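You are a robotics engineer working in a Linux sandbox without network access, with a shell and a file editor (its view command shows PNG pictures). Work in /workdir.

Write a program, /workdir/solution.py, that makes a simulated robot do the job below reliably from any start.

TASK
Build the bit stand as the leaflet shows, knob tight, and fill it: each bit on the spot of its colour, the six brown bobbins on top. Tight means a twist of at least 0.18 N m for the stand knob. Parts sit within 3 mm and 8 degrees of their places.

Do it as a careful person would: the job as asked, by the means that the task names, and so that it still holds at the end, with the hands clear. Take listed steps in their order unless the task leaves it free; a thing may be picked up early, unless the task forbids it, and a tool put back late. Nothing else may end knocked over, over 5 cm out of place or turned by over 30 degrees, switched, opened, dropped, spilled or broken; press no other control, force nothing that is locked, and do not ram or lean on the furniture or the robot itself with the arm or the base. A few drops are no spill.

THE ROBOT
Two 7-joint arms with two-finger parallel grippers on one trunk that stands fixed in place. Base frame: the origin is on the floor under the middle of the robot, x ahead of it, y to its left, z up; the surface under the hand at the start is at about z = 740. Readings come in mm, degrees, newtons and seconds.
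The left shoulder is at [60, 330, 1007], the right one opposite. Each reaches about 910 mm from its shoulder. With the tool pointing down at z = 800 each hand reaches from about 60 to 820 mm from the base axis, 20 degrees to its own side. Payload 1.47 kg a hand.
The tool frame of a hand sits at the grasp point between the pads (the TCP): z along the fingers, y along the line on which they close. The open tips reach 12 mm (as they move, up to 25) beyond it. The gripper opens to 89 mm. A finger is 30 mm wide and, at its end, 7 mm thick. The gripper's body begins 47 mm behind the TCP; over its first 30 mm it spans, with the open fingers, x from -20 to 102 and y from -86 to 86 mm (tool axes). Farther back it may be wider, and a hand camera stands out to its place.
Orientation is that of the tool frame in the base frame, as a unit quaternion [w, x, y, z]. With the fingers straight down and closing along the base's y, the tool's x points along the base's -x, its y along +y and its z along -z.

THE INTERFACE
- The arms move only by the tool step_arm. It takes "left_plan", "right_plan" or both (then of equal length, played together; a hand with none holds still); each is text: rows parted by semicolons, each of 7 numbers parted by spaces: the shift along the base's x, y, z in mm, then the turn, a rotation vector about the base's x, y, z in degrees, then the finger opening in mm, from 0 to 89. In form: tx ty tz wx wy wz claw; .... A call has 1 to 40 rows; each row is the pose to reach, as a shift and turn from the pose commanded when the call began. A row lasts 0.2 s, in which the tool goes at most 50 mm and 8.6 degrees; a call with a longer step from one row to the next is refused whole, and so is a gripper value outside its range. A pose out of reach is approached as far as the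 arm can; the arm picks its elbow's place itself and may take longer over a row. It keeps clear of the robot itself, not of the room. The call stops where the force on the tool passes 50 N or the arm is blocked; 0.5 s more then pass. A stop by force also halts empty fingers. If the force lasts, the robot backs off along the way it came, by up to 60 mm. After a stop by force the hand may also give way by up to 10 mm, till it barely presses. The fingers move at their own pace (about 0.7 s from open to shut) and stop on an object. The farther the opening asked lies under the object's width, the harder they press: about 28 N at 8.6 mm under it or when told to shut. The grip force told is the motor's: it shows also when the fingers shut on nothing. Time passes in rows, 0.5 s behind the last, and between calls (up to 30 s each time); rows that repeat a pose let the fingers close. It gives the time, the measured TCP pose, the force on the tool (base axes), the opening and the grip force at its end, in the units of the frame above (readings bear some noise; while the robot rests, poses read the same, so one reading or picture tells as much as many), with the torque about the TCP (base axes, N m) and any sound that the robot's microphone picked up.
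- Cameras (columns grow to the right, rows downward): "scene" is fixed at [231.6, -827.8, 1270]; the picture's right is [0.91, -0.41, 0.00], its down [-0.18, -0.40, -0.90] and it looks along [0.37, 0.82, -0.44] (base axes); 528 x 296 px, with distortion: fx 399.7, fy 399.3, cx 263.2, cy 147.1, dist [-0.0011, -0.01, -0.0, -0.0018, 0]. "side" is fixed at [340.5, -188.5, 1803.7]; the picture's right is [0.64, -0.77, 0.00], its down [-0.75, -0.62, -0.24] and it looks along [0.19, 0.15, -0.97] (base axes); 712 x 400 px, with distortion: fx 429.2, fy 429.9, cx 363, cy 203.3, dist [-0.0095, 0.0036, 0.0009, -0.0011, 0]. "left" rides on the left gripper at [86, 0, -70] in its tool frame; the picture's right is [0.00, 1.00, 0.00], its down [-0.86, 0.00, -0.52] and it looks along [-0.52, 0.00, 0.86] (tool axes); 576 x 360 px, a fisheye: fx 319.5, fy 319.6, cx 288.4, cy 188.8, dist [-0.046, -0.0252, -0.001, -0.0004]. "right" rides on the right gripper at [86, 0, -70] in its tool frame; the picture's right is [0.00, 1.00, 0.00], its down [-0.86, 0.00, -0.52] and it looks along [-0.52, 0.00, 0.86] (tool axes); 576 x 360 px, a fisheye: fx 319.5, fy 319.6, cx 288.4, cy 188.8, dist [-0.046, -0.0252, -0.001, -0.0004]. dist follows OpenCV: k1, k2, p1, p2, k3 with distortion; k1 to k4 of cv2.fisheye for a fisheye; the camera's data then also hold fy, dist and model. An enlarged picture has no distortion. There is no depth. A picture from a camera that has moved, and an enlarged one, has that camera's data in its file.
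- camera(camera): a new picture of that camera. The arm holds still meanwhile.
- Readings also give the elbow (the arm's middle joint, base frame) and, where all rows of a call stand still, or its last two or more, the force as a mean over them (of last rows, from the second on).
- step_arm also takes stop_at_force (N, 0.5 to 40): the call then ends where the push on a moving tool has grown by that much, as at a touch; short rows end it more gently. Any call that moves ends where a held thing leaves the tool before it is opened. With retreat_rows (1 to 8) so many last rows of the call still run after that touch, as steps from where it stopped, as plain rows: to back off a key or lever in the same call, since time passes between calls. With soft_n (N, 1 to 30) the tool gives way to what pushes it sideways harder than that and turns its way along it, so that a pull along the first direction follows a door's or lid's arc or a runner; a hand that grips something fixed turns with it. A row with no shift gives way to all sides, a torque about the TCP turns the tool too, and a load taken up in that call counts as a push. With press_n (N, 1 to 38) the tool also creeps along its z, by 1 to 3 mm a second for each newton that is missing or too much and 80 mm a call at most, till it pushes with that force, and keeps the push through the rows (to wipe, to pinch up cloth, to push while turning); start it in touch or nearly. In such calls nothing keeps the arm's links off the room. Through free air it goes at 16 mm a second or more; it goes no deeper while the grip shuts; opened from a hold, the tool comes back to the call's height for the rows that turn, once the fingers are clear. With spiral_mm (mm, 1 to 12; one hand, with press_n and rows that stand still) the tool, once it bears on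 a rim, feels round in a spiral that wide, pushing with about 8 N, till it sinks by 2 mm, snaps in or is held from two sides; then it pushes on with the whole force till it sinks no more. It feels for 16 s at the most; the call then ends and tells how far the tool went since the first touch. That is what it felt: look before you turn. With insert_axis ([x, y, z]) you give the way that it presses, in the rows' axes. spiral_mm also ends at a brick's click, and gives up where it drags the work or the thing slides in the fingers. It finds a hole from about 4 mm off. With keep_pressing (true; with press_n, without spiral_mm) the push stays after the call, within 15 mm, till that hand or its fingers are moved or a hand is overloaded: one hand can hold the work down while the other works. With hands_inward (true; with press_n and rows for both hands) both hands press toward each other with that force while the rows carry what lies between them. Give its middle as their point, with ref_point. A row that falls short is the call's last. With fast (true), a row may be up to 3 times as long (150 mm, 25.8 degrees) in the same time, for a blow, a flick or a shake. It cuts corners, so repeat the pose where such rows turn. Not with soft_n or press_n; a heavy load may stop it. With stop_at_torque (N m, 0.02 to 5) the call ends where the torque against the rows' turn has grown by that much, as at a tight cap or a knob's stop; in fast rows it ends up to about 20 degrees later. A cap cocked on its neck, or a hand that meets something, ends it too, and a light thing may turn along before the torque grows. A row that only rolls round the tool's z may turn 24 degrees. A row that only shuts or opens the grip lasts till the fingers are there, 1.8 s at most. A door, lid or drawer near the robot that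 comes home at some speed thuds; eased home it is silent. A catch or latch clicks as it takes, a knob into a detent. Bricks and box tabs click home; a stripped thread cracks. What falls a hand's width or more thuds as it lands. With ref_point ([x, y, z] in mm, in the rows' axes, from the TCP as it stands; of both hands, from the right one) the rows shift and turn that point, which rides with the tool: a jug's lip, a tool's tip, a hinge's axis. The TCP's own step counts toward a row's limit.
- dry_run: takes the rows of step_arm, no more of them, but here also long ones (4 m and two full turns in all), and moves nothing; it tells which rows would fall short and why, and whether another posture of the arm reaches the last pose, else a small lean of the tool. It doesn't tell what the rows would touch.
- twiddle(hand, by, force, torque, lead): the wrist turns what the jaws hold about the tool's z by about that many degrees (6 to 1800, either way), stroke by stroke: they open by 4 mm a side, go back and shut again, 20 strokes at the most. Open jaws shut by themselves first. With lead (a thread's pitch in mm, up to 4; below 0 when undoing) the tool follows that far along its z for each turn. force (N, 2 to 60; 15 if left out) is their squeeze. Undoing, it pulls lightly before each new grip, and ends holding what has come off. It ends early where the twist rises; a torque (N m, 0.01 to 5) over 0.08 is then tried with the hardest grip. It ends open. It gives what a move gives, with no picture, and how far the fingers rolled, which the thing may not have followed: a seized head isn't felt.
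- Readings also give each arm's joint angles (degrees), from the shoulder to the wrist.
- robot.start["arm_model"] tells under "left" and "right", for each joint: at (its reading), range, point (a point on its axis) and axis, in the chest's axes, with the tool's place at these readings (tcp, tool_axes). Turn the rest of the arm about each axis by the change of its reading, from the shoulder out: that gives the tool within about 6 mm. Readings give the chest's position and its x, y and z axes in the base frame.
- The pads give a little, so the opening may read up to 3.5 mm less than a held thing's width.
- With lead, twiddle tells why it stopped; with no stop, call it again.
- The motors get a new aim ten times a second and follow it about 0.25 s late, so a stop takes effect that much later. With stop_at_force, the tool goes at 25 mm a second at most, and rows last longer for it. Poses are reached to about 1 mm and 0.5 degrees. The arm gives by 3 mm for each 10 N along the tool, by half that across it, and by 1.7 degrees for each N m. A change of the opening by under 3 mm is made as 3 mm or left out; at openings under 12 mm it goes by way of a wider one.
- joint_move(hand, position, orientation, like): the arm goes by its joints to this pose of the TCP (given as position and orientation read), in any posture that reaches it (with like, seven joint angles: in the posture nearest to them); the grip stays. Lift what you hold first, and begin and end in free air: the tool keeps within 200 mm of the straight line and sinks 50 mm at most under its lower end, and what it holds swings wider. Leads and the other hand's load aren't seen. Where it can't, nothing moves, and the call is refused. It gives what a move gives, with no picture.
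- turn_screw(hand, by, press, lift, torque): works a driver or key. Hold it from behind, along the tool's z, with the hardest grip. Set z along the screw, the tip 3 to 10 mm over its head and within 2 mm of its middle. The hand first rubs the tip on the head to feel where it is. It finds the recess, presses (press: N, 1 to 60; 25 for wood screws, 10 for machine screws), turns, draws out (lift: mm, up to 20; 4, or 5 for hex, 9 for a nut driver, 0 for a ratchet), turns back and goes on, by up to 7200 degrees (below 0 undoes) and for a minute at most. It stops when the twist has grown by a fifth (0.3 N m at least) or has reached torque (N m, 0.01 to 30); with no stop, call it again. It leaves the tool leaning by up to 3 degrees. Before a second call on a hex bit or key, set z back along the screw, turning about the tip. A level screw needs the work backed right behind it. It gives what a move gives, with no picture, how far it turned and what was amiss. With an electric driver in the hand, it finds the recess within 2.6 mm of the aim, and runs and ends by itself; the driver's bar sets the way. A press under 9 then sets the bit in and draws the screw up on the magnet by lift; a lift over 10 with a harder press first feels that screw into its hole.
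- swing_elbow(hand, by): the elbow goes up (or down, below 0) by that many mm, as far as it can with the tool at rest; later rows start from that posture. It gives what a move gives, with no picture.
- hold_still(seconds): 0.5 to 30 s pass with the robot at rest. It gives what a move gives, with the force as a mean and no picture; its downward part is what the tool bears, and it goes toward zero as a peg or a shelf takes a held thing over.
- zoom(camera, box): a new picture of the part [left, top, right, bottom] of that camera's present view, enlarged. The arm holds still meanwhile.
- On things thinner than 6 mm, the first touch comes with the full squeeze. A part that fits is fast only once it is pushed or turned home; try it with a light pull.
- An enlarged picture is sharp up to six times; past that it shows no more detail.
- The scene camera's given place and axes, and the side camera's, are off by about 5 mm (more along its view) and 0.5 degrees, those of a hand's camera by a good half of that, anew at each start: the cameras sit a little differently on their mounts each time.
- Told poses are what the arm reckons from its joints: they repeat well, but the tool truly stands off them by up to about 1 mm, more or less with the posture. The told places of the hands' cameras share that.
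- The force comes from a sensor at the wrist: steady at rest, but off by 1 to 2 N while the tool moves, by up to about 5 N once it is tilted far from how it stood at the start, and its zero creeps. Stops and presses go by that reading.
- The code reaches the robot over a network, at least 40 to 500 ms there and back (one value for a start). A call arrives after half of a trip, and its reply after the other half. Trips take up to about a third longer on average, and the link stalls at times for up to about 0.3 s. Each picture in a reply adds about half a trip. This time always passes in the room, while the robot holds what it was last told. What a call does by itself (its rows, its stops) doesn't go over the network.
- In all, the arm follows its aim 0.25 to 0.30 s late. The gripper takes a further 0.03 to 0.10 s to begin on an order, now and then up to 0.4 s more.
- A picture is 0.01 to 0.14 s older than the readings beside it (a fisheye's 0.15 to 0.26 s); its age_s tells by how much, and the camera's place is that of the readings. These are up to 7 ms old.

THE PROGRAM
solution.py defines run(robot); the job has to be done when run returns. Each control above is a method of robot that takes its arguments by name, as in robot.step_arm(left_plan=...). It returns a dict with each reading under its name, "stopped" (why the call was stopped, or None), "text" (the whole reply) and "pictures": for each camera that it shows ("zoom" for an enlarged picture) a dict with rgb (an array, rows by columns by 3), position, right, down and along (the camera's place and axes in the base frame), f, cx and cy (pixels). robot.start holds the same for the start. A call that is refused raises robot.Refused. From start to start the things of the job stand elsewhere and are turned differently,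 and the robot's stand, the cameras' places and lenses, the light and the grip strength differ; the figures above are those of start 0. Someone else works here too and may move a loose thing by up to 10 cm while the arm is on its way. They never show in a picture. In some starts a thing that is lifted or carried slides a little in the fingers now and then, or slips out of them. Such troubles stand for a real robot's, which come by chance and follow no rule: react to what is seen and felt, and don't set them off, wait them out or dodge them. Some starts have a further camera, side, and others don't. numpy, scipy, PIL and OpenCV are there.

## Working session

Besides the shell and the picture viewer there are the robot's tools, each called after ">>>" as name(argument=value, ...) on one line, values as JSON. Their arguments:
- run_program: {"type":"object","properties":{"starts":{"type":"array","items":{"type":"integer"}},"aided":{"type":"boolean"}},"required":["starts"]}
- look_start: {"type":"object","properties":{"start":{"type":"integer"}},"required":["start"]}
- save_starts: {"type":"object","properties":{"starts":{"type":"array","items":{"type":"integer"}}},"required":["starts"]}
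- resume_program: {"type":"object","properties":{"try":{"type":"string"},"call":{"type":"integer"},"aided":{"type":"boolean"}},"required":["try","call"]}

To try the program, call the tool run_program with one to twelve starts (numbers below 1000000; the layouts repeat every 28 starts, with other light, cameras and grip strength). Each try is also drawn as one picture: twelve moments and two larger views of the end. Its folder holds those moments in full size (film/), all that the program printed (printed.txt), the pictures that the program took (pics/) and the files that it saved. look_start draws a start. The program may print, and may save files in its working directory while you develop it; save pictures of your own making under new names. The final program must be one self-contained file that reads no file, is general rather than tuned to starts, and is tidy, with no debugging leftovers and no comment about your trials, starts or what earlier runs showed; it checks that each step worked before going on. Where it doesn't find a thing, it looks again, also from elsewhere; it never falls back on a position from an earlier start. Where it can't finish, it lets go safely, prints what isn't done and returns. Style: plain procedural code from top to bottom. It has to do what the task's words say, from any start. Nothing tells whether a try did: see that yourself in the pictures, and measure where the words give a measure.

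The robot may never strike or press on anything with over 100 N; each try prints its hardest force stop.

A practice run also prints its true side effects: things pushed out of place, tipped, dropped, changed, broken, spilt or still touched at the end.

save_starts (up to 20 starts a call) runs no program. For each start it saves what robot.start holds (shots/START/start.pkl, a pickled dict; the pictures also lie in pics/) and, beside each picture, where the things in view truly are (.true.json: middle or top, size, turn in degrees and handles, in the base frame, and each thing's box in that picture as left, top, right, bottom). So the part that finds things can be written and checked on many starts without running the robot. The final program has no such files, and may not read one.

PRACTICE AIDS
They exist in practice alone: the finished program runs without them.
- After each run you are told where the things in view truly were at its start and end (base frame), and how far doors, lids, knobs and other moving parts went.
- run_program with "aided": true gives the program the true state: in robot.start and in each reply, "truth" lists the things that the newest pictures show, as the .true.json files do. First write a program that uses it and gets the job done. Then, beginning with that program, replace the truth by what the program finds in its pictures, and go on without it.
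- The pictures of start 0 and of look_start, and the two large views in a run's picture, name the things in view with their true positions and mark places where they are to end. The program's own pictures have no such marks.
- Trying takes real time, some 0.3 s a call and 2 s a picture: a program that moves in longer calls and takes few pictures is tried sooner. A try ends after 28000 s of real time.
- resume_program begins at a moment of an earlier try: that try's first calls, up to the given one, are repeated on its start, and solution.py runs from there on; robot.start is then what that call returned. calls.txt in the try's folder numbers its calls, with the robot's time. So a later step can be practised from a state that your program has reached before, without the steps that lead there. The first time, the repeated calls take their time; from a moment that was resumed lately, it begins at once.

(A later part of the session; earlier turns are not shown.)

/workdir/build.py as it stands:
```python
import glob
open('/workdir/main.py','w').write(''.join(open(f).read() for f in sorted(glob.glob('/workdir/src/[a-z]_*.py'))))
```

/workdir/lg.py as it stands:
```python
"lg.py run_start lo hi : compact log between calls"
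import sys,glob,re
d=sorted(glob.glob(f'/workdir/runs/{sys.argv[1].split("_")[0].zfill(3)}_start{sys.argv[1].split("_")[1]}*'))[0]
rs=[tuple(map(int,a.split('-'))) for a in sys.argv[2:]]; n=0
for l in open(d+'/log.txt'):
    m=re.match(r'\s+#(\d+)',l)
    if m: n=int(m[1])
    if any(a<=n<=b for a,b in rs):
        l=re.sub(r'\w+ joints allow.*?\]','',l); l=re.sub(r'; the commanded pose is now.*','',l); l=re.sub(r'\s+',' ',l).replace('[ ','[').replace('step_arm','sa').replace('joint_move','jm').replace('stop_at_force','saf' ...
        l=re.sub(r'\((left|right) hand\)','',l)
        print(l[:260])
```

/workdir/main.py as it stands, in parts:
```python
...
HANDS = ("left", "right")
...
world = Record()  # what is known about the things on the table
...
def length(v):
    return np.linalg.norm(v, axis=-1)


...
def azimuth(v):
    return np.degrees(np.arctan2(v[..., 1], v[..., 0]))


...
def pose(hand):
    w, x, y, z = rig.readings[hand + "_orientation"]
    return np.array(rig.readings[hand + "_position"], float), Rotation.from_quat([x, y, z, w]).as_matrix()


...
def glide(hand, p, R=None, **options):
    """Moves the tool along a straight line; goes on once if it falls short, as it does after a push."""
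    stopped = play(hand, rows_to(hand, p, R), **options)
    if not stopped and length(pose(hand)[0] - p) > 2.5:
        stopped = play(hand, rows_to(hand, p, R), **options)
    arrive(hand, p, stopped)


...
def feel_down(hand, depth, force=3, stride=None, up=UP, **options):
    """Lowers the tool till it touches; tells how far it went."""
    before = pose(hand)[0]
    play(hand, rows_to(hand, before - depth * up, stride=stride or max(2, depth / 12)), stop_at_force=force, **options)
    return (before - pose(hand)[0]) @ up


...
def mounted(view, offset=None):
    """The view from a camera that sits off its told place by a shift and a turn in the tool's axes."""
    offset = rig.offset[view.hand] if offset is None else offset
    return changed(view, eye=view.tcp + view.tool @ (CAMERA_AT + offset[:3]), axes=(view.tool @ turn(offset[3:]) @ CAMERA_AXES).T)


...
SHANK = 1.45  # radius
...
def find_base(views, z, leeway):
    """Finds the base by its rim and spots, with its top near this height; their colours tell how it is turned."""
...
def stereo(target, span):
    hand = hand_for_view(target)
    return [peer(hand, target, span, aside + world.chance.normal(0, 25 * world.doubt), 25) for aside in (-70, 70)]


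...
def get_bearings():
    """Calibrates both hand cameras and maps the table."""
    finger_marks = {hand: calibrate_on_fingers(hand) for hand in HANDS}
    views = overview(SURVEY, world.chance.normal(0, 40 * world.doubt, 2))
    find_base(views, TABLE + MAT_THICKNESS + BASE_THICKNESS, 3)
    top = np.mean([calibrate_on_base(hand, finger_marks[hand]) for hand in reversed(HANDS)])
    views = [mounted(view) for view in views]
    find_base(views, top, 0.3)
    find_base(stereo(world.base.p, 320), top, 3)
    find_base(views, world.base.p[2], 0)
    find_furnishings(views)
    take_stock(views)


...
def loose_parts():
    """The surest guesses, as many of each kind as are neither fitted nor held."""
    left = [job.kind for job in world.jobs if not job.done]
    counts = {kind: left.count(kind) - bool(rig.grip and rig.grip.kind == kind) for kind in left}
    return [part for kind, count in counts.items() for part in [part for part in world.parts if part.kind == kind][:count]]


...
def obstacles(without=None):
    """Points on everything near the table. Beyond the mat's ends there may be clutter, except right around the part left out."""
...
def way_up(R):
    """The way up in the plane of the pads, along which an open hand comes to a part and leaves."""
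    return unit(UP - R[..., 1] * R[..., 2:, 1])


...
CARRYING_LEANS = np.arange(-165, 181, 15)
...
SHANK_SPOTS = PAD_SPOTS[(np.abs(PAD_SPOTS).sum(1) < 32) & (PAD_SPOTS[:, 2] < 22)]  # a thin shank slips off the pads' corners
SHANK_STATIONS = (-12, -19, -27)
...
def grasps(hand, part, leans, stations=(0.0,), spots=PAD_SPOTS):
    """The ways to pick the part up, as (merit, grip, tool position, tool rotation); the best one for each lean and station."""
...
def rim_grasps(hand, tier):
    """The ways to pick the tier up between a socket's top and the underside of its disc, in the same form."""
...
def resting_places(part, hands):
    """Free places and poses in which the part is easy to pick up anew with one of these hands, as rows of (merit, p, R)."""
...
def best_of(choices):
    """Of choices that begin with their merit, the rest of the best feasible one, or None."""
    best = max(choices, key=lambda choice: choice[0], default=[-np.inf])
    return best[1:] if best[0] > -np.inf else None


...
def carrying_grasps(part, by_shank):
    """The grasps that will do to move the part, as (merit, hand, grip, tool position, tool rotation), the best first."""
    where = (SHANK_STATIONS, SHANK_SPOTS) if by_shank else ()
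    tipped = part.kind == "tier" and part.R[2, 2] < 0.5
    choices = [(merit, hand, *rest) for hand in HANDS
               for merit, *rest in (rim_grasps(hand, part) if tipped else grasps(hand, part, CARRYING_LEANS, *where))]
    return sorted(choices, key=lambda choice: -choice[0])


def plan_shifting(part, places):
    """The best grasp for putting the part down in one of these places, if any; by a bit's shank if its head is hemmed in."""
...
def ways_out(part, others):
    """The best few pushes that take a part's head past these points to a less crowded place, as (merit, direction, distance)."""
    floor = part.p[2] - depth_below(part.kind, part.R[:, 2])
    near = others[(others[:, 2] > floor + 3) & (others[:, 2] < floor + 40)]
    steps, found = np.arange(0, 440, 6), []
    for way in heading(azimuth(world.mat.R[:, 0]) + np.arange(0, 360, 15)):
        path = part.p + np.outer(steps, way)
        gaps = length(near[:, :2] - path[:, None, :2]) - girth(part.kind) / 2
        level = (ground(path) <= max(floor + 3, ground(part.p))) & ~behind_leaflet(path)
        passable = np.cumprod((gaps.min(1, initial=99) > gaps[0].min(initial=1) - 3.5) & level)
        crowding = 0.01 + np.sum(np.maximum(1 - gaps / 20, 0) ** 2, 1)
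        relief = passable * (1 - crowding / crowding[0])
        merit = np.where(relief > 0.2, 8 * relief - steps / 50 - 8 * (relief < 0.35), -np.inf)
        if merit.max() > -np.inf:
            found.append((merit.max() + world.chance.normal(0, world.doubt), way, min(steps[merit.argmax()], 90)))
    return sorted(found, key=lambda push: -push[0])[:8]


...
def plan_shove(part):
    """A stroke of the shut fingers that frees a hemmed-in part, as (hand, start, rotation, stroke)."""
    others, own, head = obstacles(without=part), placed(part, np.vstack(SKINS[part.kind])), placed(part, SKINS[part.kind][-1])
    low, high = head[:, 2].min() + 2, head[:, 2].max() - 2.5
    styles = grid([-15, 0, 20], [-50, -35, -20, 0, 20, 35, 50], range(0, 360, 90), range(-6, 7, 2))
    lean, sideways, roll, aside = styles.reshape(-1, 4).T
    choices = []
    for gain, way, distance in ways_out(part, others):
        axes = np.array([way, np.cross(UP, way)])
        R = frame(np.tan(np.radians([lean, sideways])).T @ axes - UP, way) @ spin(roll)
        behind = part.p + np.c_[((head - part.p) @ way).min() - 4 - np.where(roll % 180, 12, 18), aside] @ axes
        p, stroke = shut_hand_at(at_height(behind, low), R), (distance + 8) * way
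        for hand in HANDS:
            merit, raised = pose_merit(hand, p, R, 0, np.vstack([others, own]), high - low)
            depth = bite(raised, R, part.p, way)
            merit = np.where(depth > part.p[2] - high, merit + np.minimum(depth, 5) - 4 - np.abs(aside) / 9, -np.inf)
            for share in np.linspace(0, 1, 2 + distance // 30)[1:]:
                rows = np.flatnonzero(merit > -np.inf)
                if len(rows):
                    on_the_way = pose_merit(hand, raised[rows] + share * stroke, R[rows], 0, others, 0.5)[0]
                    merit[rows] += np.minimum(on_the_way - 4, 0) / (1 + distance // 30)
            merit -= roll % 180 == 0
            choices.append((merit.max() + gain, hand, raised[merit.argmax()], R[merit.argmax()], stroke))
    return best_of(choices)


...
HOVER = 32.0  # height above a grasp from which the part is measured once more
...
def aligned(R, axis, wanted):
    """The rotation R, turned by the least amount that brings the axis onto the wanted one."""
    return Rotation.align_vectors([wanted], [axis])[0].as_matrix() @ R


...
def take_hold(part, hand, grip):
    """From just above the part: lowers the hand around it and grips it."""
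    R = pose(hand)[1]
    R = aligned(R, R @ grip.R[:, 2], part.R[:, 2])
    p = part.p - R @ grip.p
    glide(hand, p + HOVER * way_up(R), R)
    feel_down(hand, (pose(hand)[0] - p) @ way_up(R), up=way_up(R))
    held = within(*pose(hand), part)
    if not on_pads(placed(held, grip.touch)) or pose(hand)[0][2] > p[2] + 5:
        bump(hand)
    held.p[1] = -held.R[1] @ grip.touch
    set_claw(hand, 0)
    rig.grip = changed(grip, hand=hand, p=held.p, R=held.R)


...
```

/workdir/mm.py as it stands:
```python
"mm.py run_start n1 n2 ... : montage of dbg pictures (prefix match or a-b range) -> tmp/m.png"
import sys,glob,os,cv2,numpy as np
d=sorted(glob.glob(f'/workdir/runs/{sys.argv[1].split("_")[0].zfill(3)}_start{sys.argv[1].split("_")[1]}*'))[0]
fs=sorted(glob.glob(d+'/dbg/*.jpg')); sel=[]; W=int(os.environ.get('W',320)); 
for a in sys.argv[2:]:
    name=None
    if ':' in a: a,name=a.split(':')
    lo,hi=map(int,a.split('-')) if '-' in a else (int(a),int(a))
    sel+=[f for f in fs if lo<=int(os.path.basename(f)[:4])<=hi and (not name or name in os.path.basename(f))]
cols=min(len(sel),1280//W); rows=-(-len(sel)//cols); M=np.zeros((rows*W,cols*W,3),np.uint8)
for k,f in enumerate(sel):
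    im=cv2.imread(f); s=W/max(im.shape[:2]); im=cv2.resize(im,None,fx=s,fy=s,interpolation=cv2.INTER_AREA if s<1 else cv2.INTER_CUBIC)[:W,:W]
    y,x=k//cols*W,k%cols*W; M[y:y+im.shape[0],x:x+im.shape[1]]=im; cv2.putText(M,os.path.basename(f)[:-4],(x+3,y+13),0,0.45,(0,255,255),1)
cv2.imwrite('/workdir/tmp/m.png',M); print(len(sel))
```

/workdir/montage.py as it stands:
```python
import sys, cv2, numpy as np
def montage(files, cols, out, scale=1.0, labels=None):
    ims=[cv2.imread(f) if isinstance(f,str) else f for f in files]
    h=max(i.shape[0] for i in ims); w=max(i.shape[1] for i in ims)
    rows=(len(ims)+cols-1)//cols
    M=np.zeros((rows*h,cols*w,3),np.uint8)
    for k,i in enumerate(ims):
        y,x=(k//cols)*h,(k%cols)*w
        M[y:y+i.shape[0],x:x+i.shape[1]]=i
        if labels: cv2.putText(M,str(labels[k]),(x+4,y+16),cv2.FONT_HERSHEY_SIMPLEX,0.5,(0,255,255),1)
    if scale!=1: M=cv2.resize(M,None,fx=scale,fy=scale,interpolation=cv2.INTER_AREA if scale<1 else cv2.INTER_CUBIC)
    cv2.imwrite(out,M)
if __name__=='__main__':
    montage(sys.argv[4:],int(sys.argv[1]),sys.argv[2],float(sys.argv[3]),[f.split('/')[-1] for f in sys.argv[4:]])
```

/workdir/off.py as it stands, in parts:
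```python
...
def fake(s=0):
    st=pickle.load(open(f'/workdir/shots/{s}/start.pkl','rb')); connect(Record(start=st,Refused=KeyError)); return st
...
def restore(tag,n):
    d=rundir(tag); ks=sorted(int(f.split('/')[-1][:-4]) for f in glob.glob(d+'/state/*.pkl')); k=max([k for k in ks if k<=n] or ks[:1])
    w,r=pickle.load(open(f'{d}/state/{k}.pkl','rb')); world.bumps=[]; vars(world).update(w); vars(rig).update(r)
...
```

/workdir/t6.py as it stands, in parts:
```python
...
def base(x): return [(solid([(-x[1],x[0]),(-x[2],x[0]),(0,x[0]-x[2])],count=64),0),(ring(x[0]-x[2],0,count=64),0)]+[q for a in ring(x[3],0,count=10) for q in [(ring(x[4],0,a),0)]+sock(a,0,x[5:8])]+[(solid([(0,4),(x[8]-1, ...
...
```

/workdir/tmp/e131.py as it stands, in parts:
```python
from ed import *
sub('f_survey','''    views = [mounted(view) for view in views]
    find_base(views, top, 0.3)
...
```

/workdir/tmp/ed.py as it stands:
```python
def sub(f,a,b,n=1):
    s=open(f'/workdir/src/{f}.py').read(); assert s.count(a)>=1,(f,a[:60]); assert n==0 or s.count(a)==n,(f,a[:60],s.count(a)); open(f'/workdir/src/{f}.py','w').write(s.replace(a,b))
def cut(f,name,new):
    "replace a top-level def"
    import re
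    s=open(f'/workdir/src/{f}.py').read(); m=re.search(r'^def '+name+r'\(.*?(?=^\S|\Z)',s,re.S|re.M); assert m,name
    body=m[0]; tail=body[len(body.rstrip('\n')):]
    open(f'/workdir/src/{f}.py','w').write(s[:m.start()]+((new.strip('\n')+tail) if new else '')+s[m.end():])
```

View /workdir/tmp/m.png

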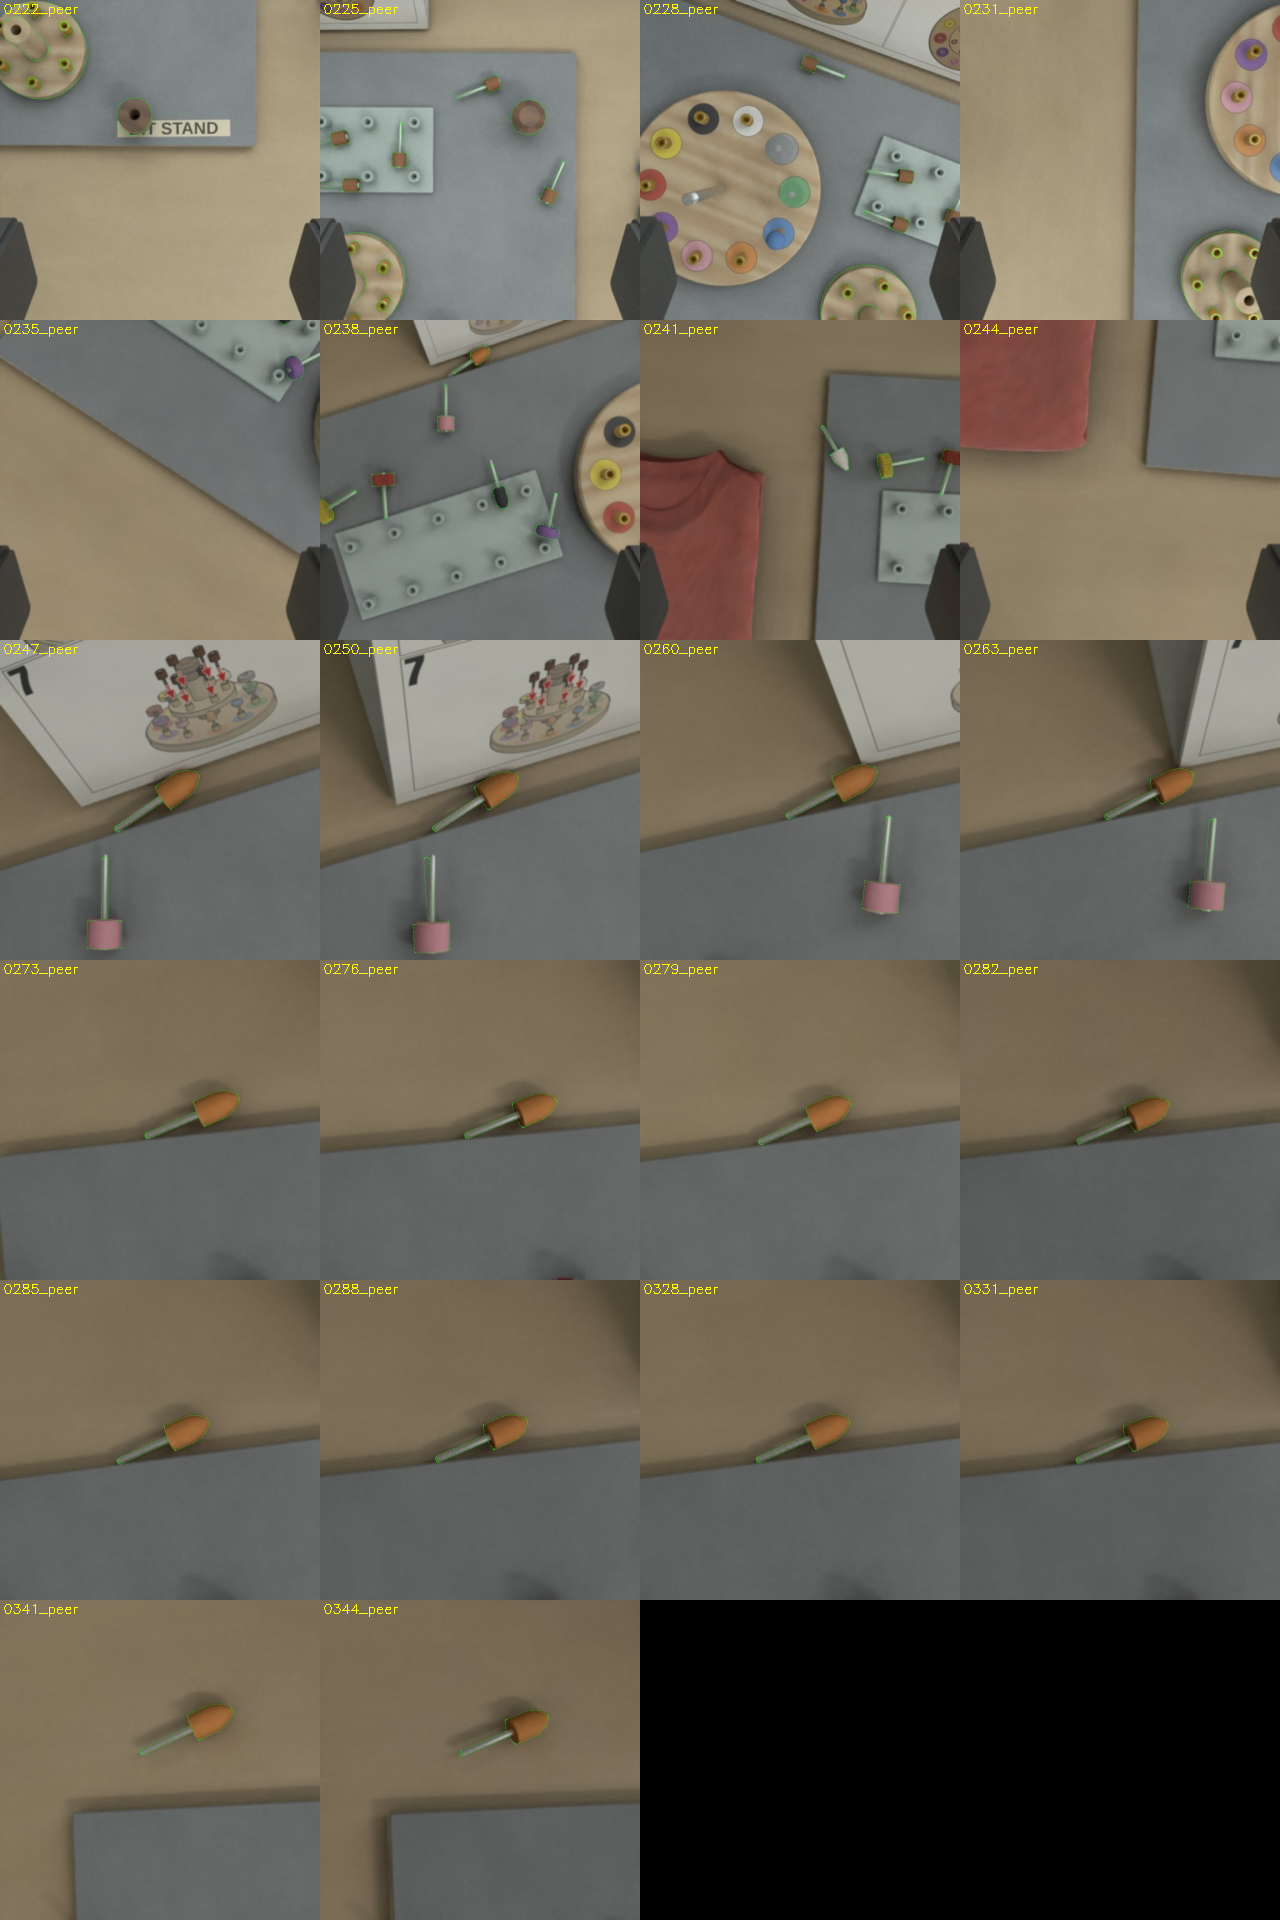

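```bash
cd /workdir && cat off.py; python lg.py 31_83 744-776 987-1005 | grep -v "^ fit\|^ #[0-9]* jm\|^ #[0-9]* sa [lr]3 " | cut -c1-190 | head -70
```

```text
"offline helpers"
import pickle,numpy as np,cv2,time
import main as M
from main import *
from montage import montage
np.set_printoptions(precision=2,suppress=True,linewidth=200)
def fake(s=0):
    st=pickle.load(open(f'/workdir/shots/{s}/start.pkl','rb')); connect(Record(start=st,Refused=KeyError)); return st
def rgb_of(view,g=0.7): return np.clip((np.clip(np.exp(view.image)-12,0,255)[...,::-1]/255.)**g*255,0,255).astype(np.uint8).copy()
def draw(view,shape,p,R,im=None,col=(0,255,0),screens=()):
    if im is None: im=rgb_of(view)
    X,N=outline(view,shape,p,R,screens)
    for u,v in project(view,X): cv2.circle(im,(int(round(u)),int(round(v))),0,col,-1)
    return im

import glob,json,re
from PIL import Image
def rundir(tag): return sorted(glob.glob(f'/workdir/runs/{tag.split("_")[0].zfill(3)}_start{tag.split("_")[1]}*'))[0]
def restore(tag,n):
    d=rundir(tag); ks=sorted(int(f.split('/')[-1][:-4]) for f in glob.glob(d+'/state/*.pkl')); k=max([k for k in ks if k<=n] or ks[:1])
    w,r=pickle.load(open(f'{d}/state/{k}.pkl','rb')); world.bumps=[]; vars(world).update(w); vars(rig).update(r)
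def picture(tag,n,hand,width):
    zs=[int(l.split()[0]) for l in open(rundir(tag)+'/calls.txt') if l.split()[-1]=='zoom']; fs=sorted(glob.glob(rundir(tag)+'/pics/*_zoom.json'),key=lambda f:int(f.split('/')[-1].split('_')[0]))
    f=fs[zs.index(n)][:-5]; pic=json.load(open(f+'.json')); pic['rgb']=np.array(Image.open(f+'.png').convert('RGB'))
    rig.readings[hand+'_grip_width']=width; v=view_of(pic,hand); v.n=n; return v
def nums(s): return np.array(s.split(),float)
def sheet(ims,W=320,labels=None,out='/workdir/tmp/m.png'):
    ims=[cv2.resize(im,None,fx=W/max(im.shape[:2]),fy=W/max(im.shape[:2]),interpolation=cv2.INTER_AREA) for im in ims]; montage(ims,min(len(ims),1280//W),out,1,labels)
 #744 twiddle r {'by': 1800, 'force': 15, 'torque': 0.26, 'lead': 1.5} t1473 p[618.2 10.4 901.2] w44.0 g0.1 F[-0.9 -0.1 -0.3] M0.0 J[43 42 -18 69 12 71 160] fingers rolled: 990.0|strokes: 7 
 seat knob (array([1.42, -1.29, 3.84]), 0.69) 
 #747 sa r1 t1476 p[617.9 10.6 898. ] w44.0 g0.1 F[-0.8 -0.2 -0.1] M0.0 J[43 42 -18 70 12 70 160] 
 #748 twiddle r {'by': 1800, 'force': 15, 'torque': 0.26, 'lead': 1.5} t1537 p[618.7 10.6 895.2] w43.6 g0.0 F[-0.9 -0.6 -0.3] M0.01 J[43 42 -19 70 13 70 160] fingers rolled: 900.0|strokes: 6
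 seat knob (array([-1.79, 1.28, 2.65]), 0.71) 
 #751 sa r1 t1539 p[618.7 10.6 895.2] w43.6 g0.0 F[-0.9 -0.6 -0.4] M0.01 J[43 42 -19 70 13 70 160] 
 #752 twiddle r {'by': 1800, 'force': 15, 'torque': 0.26, 'lead': 1.5} t1573 p[617.4 11.7 894. ] w43.6 g0.1 F[-0.8 -0.6 -0.3] M0.0 J[28 41 6 70 -4 69 30] STOP the twist at the wrist rose to 
 #753 twiddle r {'by': 1800, 'force': 15, 'torque': 0.26, 'lead': 1.5} t1585 p[617.1 11.9 894. ] w42.4 g0.0 F[-0.8 -0.4 -0.5] M0.0 J[29 41 5 70 -4 69 33] STOP the twist at the wrist rose to 
 #754 sa l1 t1586 p[563.3 88.6 786.7] w0.0 g22.9 F[2.2 0.4 5.3] M-0.11 J[15 26 2 129 129 42 111] 
 #755 sa l1 t1587 p[560.1 90.4 786.6] w0.0 g22.7 F[1.4 0.2 1.3] M-0.08 J[15 26 2 130 129 42 112] 
 #756 sa l4 t1588 p[492.3 181.1 857.1] w0.0 g22.7 F[0.4 0.6 -1.7] M-0.11 J[8 2 -3 149 112 44 122] 
 #757 sa l6 t1590 p[493. 180.9 975.8] w0.0 g22.9 F[0.2 0.9 -1.6] M-0.11 J[8 -18 -1 150 91 39 150] 
 #759 sa r1 t1594 p[617.7 12.2 918.7] w42.4 g0.1 F[-1.1 -0.5 -0.5] M-0.01 J[29 40 5 67 -4 73 33] 
 seat knob None 
 #762 sa r6 t1598 p[617.6 11.6 975.5] w42.4 g0.0 F[-0.8 -0.5 -0.2] M-0.01 J[29 40 5 58 -4 82 33] 
knob: the knob is not right in its place 
=== knob call 770 t1610 real 2082 cpu 84 
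 seat knob (array([-0.15, 0.36, 0.26]), 0.71) 
=== brown bobbin call 776 t1619 real 2090 cpu 85 
 #987 sa r6 t2038 p[624.1 -43.6 974.5] w17.6 g0.0 F[-0.5 -0.4 -0.6] M-0.05 J[16 48 6 48 19 96 64] 
=== brown bobbin call 987 t2038 real 2461 cpu 101 
 stock 0.4s brown76@721,24,755/0.0 
 plan_fitting 0.6s <kind=brown p=[721.09 24.18 755.36] R=[-0.99 -0.14 0.02] score=0.76> [[right, left], None] 
 plan_shifting 1.3s None 
 plan_shove 0.5s None 
brown bobbin: the brown part is hemmed in 
=== brown bobbin call 994 t2049 real 2473 cpu 103 
 stock 0.4s brown76@721,24,755/0.0 
 plan_fitting 0.6s <kind=brown p=[721.23 24.22 755.27] R=[-0.99 -0.14 0.01] score=0.76> [[right, left], None] 
 plan_shifting 1.0s None 
 plan_shove 0.8s None 
brown bobbin: the brown part is hemmed in 
=== brown bobbin call 1000 t2059 real 2485 cpu 107 
 stock 0.4s brown74@722,24,756/-0.1 
 plan_fitting 0.5s <kind=brown p=[721.63 24.29 755.59] R=[-0.99 -0.15 -0.06] score=0.74> [[right, left], None] 
 plan_shifting 1.0s [right, <kind=brown p=[-27.35 0. 15.08] R=[-0.97 0. -0.26] lean=75 touch=[-0. -0. -19.]>, [742.14 30.28 778.38], z[0.33 -0.08 -0.94]] 
```

```bash
cd /workdir/tmp && cp -r ../src src_run031 && cat > e132.py <<'E'
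from ed import *
sub('g_plan','''    """The best few pushes that take a part's head past these points to a less crowded place, as (merit, direction, distance)."""''',
'''    """The pushes that take a part's head past these points to a less crowded place, as (merit, direction, distance)."""''')
sub('g_plan','''    return sorted(found, key=lambda push: -push[0])[:8]''','''    return sorted(found, key=lambda push: -push[0])''')
sub('g_plan','''    for gain, way, distance in ways_out(part, others):
''','''    for rank, (gain, way, distance) in enumerate(ways_out(part, others)):
        if rank >= 8 and best_of(choices):
            break
''')
E
python e132.py; cd ..; python build.py; cat > t90.py <<'E'
from off import *
import main as M
fake(0)
for tag,n,kind,near in (('31_70',276,'orange',(786,230)),('31_70',282,'orange',(786,230)),('31_83',994,'brown',(721,24)),('31_83',1000,'brown',(721,24))):
    restore(tag,n); world.doubt=0
    part=min((p for p in loose_parts() if p.kind==kind),key=lambda p:length(p.p[:2]-near))
    print(tag,part.p,part.R[:,2],world.base.p,world.leaflet.p,world.mat.p)
    print([(round(m,1),round(float(azimuth(w))),d) for m,w,d in ways_out(part,obstacles(without=part))])
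    t=time.time(); r=plan_shove(part); print(r and (r[0],r[1],r[2][:,2],r[3]),time.time()-t)
    for s in (False,True): print([(round(c[0],1),c[1],c[2].lean,c[2].touch[2]) for c in carrying_grasps(part,s)])
E
python t90.py; W=420 python mm.py 31_83 987-1025
```

```text
31_70 [786.52 230.48 746.31] [ 0.28 -0.96  0.01] [620.51 -40.33 770.06] [796.8  -66.79 739.76] [620.38 -38.47 748.76]
[(np.float64(7.6), 0, np.int64(18)), (np.float64(7.6), 15, np.int64(18)), (np.float64(7.6), 30, np.int64(18)), (np.float64(7.6), -30, np.int64(18)), (np.float64(7.6), -15, np.int64(18)), (np.float64(7.5), 45, np.int64(24)), (np.float64(7.5), -45, np.int64(24)), (np.float64(7.4), 60, np.int64(30)), (np.float64(7.3), -60, np.int64(30)), (np.float64(6.8), -75, np.int64(54)), (np.float64(6.8), 75, np.int64(54)), (np.float64(4.2), 90, 90)]
('left', array([780.54, 202.42, 770.12]), array([ 0.6 ,  0.13, -0.79]), array([16.05, 59.89,  0.  ])) 1.0744550228118896
[]
[]
31_70 [786.23 230.38 746.29] [ 0.29 -0.96  0.  ] [620.51 -40.33 770.06] [796.8  -66.79 739.76] [620.38 -38.47 748.76]
[(np.float64(7.6), 0, np.int64(18)), (np.float64(7.6), 15, np.int64(18)), (np.float64(7.6), 30, np.int64(18)), (np.float64(7.6), -15, np.int64(18)), (np.float64(7.6), -30, np.int64(18)), (np.float64(7.5), 45, np.int64(24)), (np.float64(7.5), -45, np.int64(24)), (np.float64(7.4), 60, np.int64(30)), (np.float64(7.3), -60, np.int64(30)), (np.float64(6.8), -75, np.int64(54)), (np.float64(6.8), 75, np.int64(54)), (np.float64(4.2), 90, 90)]
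('left', array([780.64, 201.27, 777.61]), array([ 0.26, -0.32, -0.91]), array([16.05, 59.89,  0.  ])) 1.09602952003479
[]
[]
31_83 [721.09  24.18 755.36] [-0.99 -0.14  0.02] [620.13   7.24 770.  ] [787.99  13.28 739.7 ] [619.93  11.09 748.7 ]
[(np.float64(7.6), 15, np.int64(12)), (np.float64(7.6), 0, np.int64(12)), (np.float64(7.6), 30, np.int64(18)), (np.float64(7.6), 45, np.int64(18)), (np.float64(7.6), -30, np.int64(18)), (np.float64(7.6), -15, np.int64(18)), (np.float64(7.6), 60, np.int64(18)), (np.float64(7.5), -45, np.int64(24)), (np.float64(7.4), 75, np.int64(24)), (np.float64(7.4), -60, np.int64(30)), (np.float64(7.1), 90, np.int64(36)), (np.float64(7.0), -75, np.int64(42)), (np.float64(6.6), 105, np.int64(66)), (np.float64(6.5), -90, np.int64(72)), (np.float64(5.8), 120, 90)]
None 1.6903154850006104
[]
[]
31_83 [721.23  24.22 755.27] [-0.99 -0.14  0.01] [620.13   7.24 770.  ] [787.99  13.28 739.7 ] [619.93  11.09 748.7 ]
[(np.float64(7.7), 15, np.int64(12)), (np.float64(7.6), 0, np.int64(12)), (np.float64(7.6), 30, np.int64(18)), (np.float64(7.6), 45, np.int64(18)), (np.float64(7.6), -30, np.int64(18)), (np.float64(7.6), -15, np.int64(18)), (np.float64(7.6), 60, np.int64(18)), (np.float64(7.5), -45, np.int64(24)), (np.float64(7.4), 75, np.int64(24)), (np.float64(7.4), -60, np.int64(30)), (np.float64(7.1), 90, np.int64(36)), (np.float64(7.0), -75, np.int64(42)), (np.float64(6.6), 105, np.int64(66)), (np.float64(6.5), -90, np.int64(72)), (np.float64(5.8), 120, 90)]
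None 1.851541519165039
[]
[]
8
```

View /workdir/tmp/m.png

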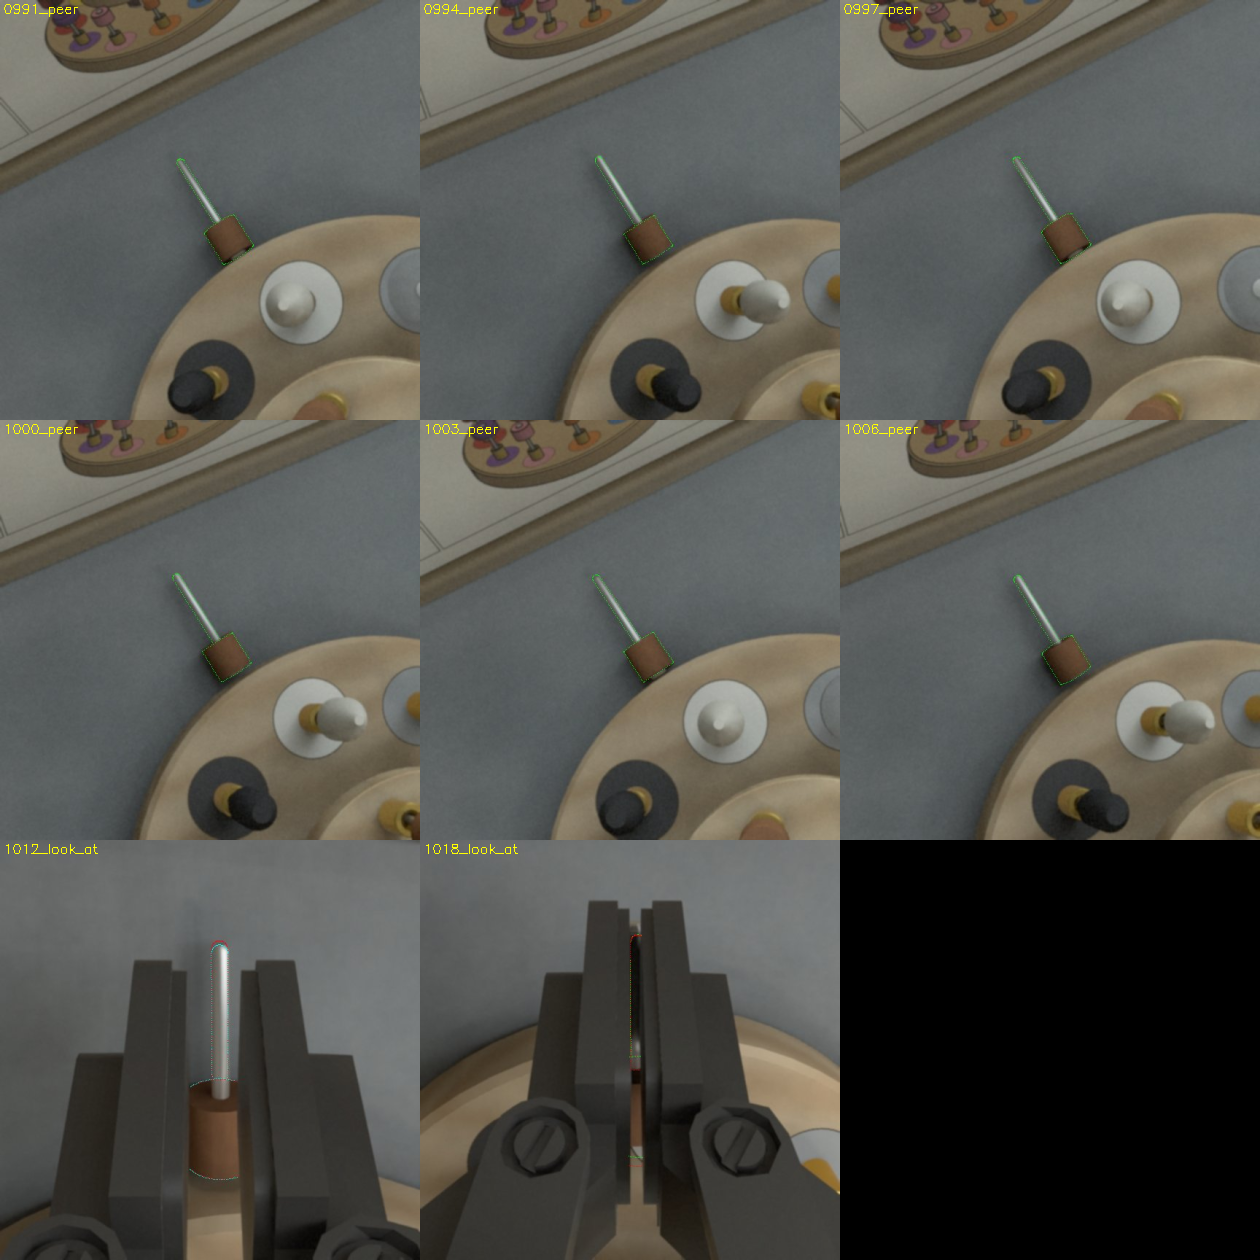

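```bash
cd /workdir && cat > t91.py <<'E'
from off import *
import main as M
fake(0)
for tag,n,kind,near in (('31_83',994,'brown',(721,24)),('31_83',1000,'brown',(721,24))):
    restore(tag,n); world.doubt=0
    part=min((p for p in loose_parts() if p.kind==kind),key=lambda p:length(p.p[:2]-near))
    for hand in HANDS:
        for where in ((),(SHANK_STATIONS,SHANK_SPOTS)):
            t=time.time(); r=grasps(hand,part,np.r_[45:136:2.5,-135:-44:2.5],*where)
            print(hand,bool(where),[(round(float(c[0]),1),float(c[1].lean),float(c[1].touch[2])) for c in r],round(time.time()-t,1))
E
python t91.py
```

```text
left False [(-2.2, 77.5, 0.0)] 0.6
left True [(-1.4, 67.5, -27.0)] 1.5
right False [(-2.6, 77.5, 0.0)] 0.6
right True [(-1.4, 67.5, -27.0)] 1.3
left False [] 0.6
left True [(-1.3, 67.5, -27.0)] 1.3
right False [] 0.5
right True [(-1.3, 67.5, -27.0)] 1.2
```

```bash
cd /workdir/tmp && cat > e133.py <<'E'
from ed import *
sub('f_survey','''    views = [mounted(view) for view in views]
    find_base(views, top, 0.3)
    find_base(stereo(world.base.p, 320), top, 3)
    find_base(views, world.base.p[2], 0)
''','''    find_base(stereo(world.base.p, 320), top, 3)
    views = [mounted(view) for view in views]
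    find_base(views, (top + world.base.p[2]) / 2, 0)
''')
sub('g_plan','''    tipped = part.kind == "tier" and part.R[2, 2] < 0.5
    choices = [(merit, hand, *rest) for hand in HANDS
               for merit, *rest in (rim_grasps(hand, part) if tipped else grasps(hand, part, CARRYING_LEANS, *where))]
''','''    tipped = part.kind == "tier" and part.R[2, 2] < 0.5
    leans = CARRYING_LEANS + world.chance.uniform(-7.5, 7.5) * (world.doubt > 0)
    choices = [(merit, hand, *rest) for hand in HANDS
               for merit, *rest in (rim_grasps(hand, part) if tipped else grasps(hand, part, leans, *where))]
''')
sub('h_act','''    """From just above the part: lowers the hand around it and grips it."""
    R = pose(hand)[1]
    R = aligned(R, R @ grip.R[:, 2], part.R[:, 2])
    p = part.p - R @ grip.p
    glide(hand, p + HOVER * way_up(R), R)
    feel_down(hand, (pose(hand)[0] - p) @ way_up(R), up=way_up(R))
''','''    """From just above the part: lowers the hand around it and grips it. After a setback it reaches deeper for a shank."""
    R = pose(hand)[1]
    R = aligned(R, R @ grip.R[:, 2], part.R[:, 2])
    p = part.p - R @ grip.p
    glide(hand, p + HOVER * way_up(R), R)
    deeper = min(4 * world.doubt, 2) * (grip.width == 2 * SHANK)
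    feel_down(hand, (pose(hand)[0] - p) @ way_up(R) + deeper, up=way_up(R))
''')
E
python e133.py; cd ..; python build.py; awk 'length>130' main.py; grep -n "\.lean" src/*.py; cat > t92.py <<'E'
from off import *
import main as M
fake(0)
for tag,n,kind,near in (('31_83',994,'brown',(721,24)),):
    restore(tag,n); world.doubt=0.3
    part=min((p for p in loose_parts() if p.kind==kind),key=lambda p:length(p.p[:2]-near))
    places=resting_places(part,HANDS)
    for i in range(12):
        r=plan_shifting(part,places); print(r and (r[0],round(r[1].lean,1),r[1].touch[2]),end='; ')
E
python t92.py
```

```text
src/g_plan.py:270:        merits = {grip.lean: best_fitting(hand, job, grip, part)[0] for grip in grips}
('right', np.float64(77.5), np.float64(0.0)); ('left', np.float64(78.6), np.float64(0.0)); None; None; None; ('left', np.float64(68.0), np.float64(-27.0)); None; None; None; None; None; None; 
```

```bash
cd /workdir && python lg.py 31_83 252-351 | grep -v "^ fit\|^ #[0-9]* jm\|^ #[0-9]* sa [lr]3 " | cut -c1-170 | head -90
```

```text
 #252 sa r6 t471 p[389.3 138.6 975.4] w21.2 g0.0 F[-0.7 -0.4 -0.4] M0.01 J[53 20 3 90 -1 70 -4] 
=== pink bit call 252 t471 real 526 cpu 41 
 stock 1.1s 
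 stock 1.2s pink58@388,132,751/0.1 
 stock 5.0s tier95@554,-160,795/1.0 white86@748,314,756/-0.2 black83@677,225,755/-0.0 yellow83@700,348,760/-0.0 brown82@757,83,755/-0.0 red81@633,408,750/-0.0 brown78@751
 stock 1.3s 
 plan_fitting 0.6s <kind=pink p=[388.23 132.25 748.08] R=[-0.5 -0.87 -0.07] score=0.53> [[left, right], [right, <kind=pink p=[-11. 0. 17.] R=[-0.57 0. -0.82] lean=35 touc
 #308 sa r6 {'saf': 5} t585 p[382.6 125.2 798.2] w21.2 g0.0 F[-0.5 -0.6 0.1] M-0.02 J[54 39 -4 140 -11 -58 3] 
 plan_fitting 0.7s <kind=pink p=[383.2 133.01 748.08] R=[-0.5 -0.87 -0.02] score=0.53> [[left, right], [right, <kind=pink p=[-11. 0. 14.] R=[-0.42 0. -0.91] lean=25 touch
 #311 sa r6 t589 p[383.1 124.2 974.4] w21.2 g0.1 F[0.4 -1.1 -0.3] M0.11 J[48 4 -1 146 -23 -30 13] 
 #314 sa r6 {'saf': 5} t599 p[379.6 125.7 795.1] w21.2 g0.1 F[-0.6 -0.3 -0.1] M-0.05 J[52 46 -1 138 -9 -70 1] 
 #317 sa r1 t602 p[379.7 126.3 795.9] w21.2 g0.1 F[-0.2 -0.3 -0.2] M-0.01 J[52 44 -2 139 -9 -66 1] 
 #318 sa r13 {'saf': 3} t605 p[379.8 125.7 764.6] w21.2 g0.0 F[-0.8 -0.8 0.9] M-0.04 J[52 50 -1 135 -9 -69 0] 
 #320 sa r2 t608 p[378.5 125.9 814.5] w15.6 g28.1 F[-0.9 -0.6 -0.4] M-0.06 J[52 39 -1 141 -9 -64 1] 
 grip <kind=pink p=[-10.83 -0.02 14.91] R=[-0.4 -0. -0.92] lean=25 touch=[0. 0. 0.] hand=right> 
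 #323 sa r6 t611 p[379.2 126. 975.2] w15.6 g28.0 F[-0.7 -0.4 -0.3] M-0.05 J[48 6 1 147 -16 -38 8] 
 #326 sa r6 {'saf': 5} t621 p[544.5 22.4 869.6] w15.6 g27.5 F[-1. -0.4 0.1] M0.05 J[45 30 -2 95 -27 57 -77] 
 grip <kind=pink p=[-10.73 -0.06 17.02] R=[-0.4 -0.01 -0.91] lean=25 touch=[0. 0. 0.] hand=right> side 
 #330 sa r1 {'saf': 4} t625 p[540.6 21. 835.4] w15.6 g28.5 F[-0.7 0. -0.2] M0.02 J[45 32 -2 97 -28 53 -74] 
 grip <kind=pink p=[-11.77 0.05 15.88] R=[-0.4 -0.01 -0.92] lean=25 touch=[0. 0. 0.] hand=right> 
 tip [2.94 0.01 -1.44] 
 #333 sa r1 t628 p[541.1 20.7 869.5] w15.6 g27.2 F[-1. -0.2 -0.8] M0.06 J[45 29 -2 96 -28 57 -76] 
 grip <kind=pink p=[-13.44 -0.02 18.1 ] R=[-0.47 -0.01 -0.88] lean=25 touch=[0. 0. 0.] hand=right> side 
 #337 sa r1 {'saf': 4} t632 p[537.9 23.5 834.7] w15.6 g27.8 F[-1.1 -0.3 0.2] M0.07 J[48 33 -3 96 -33 55 -70] 
 grip <kind=pink p=[-13.39 0.09 18.15] R=[-0.49 -0.01 -0.87] lean=25 touch=[0. 0. 0.] hand=right> 
 tip [0. 0. 0.] 
 #340 sa r1 t634 p[538.7 24.9 832.5] w15.6 g27.7 F[-0.9 -0.1 0. ] M0.05 J[48 34 -3 96 -33 55 -70] 
 #341 sa r1 t635 p[537.8 23.8 832.3] w15.6 g27.7 F[-1.1 -0.4 0.1] M0.07 J[48 33 -3 97 -33 55 -70] 
 #342 sa r32 {'saf': 9, 'soft_n': 1.5} t642 p[539.8 23.3 822. ] w15.6 g27.9 F[-0.3 -0.3 0.1] M0.05 J[48 34 -3 96 -33 54 -69] 
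 sunk [-0.93 0.33 6.75] 
 #343 sa r11 {'saf': 9, 'soft_n': 1.5} t645 p[540. 23.6 814.7] w15.6 g27.8 F[-2.7 -1.9 8.1] M0.02 J[48 35 -4 97 -34 53 -68] 
 sunk [-1.3 0.11 13.97] 
 beside False 
 #347 sa r1 t650 p[538.6 22.9 834.4] w21.2 g0.0 F[-0.7 -0.4 -0.3] M0.05 J[48 34 -3 96 -33 56 -70] 
 #348 sa r1 t650 p[541.2 23.8 840.4] w21.2 g0.1 F[-1. -0.2 -0.2] M0.06 J[48 33 -3 95 -33 57 -70] 
 seat pink (array([-1.75, 1.04, 0.47]), 0.83) 
 #351 sa r6 t654 p[540.5 23.4 975.6] w21.2 g0.0 F[-0.6 -0.3 -0.1] M0.04 J[47 25 -1 86 -30 73 -79] 
=== white bit call 351 t654 real 726 cpu 53 
```

```bash
cd /workdir && W=320 python mm.py 31_83 252-264 296-322; python lg.py 31_83 252-318 | grep "fit hover\|stock" | cut -c1-150
```

```text
8
 stock 1.1s 
 stock 1.2s pink58@388,132,751/0.1 
 stock 5.0s tier95@554,-160,795/1.0 white86@748,314,756/-0.2 black83@677,225,755/-0.0 yellow83@700,348,760/-0.0 brown82@757,83,755/-0.0 red81@633,408,
 stock 1.3s 
```

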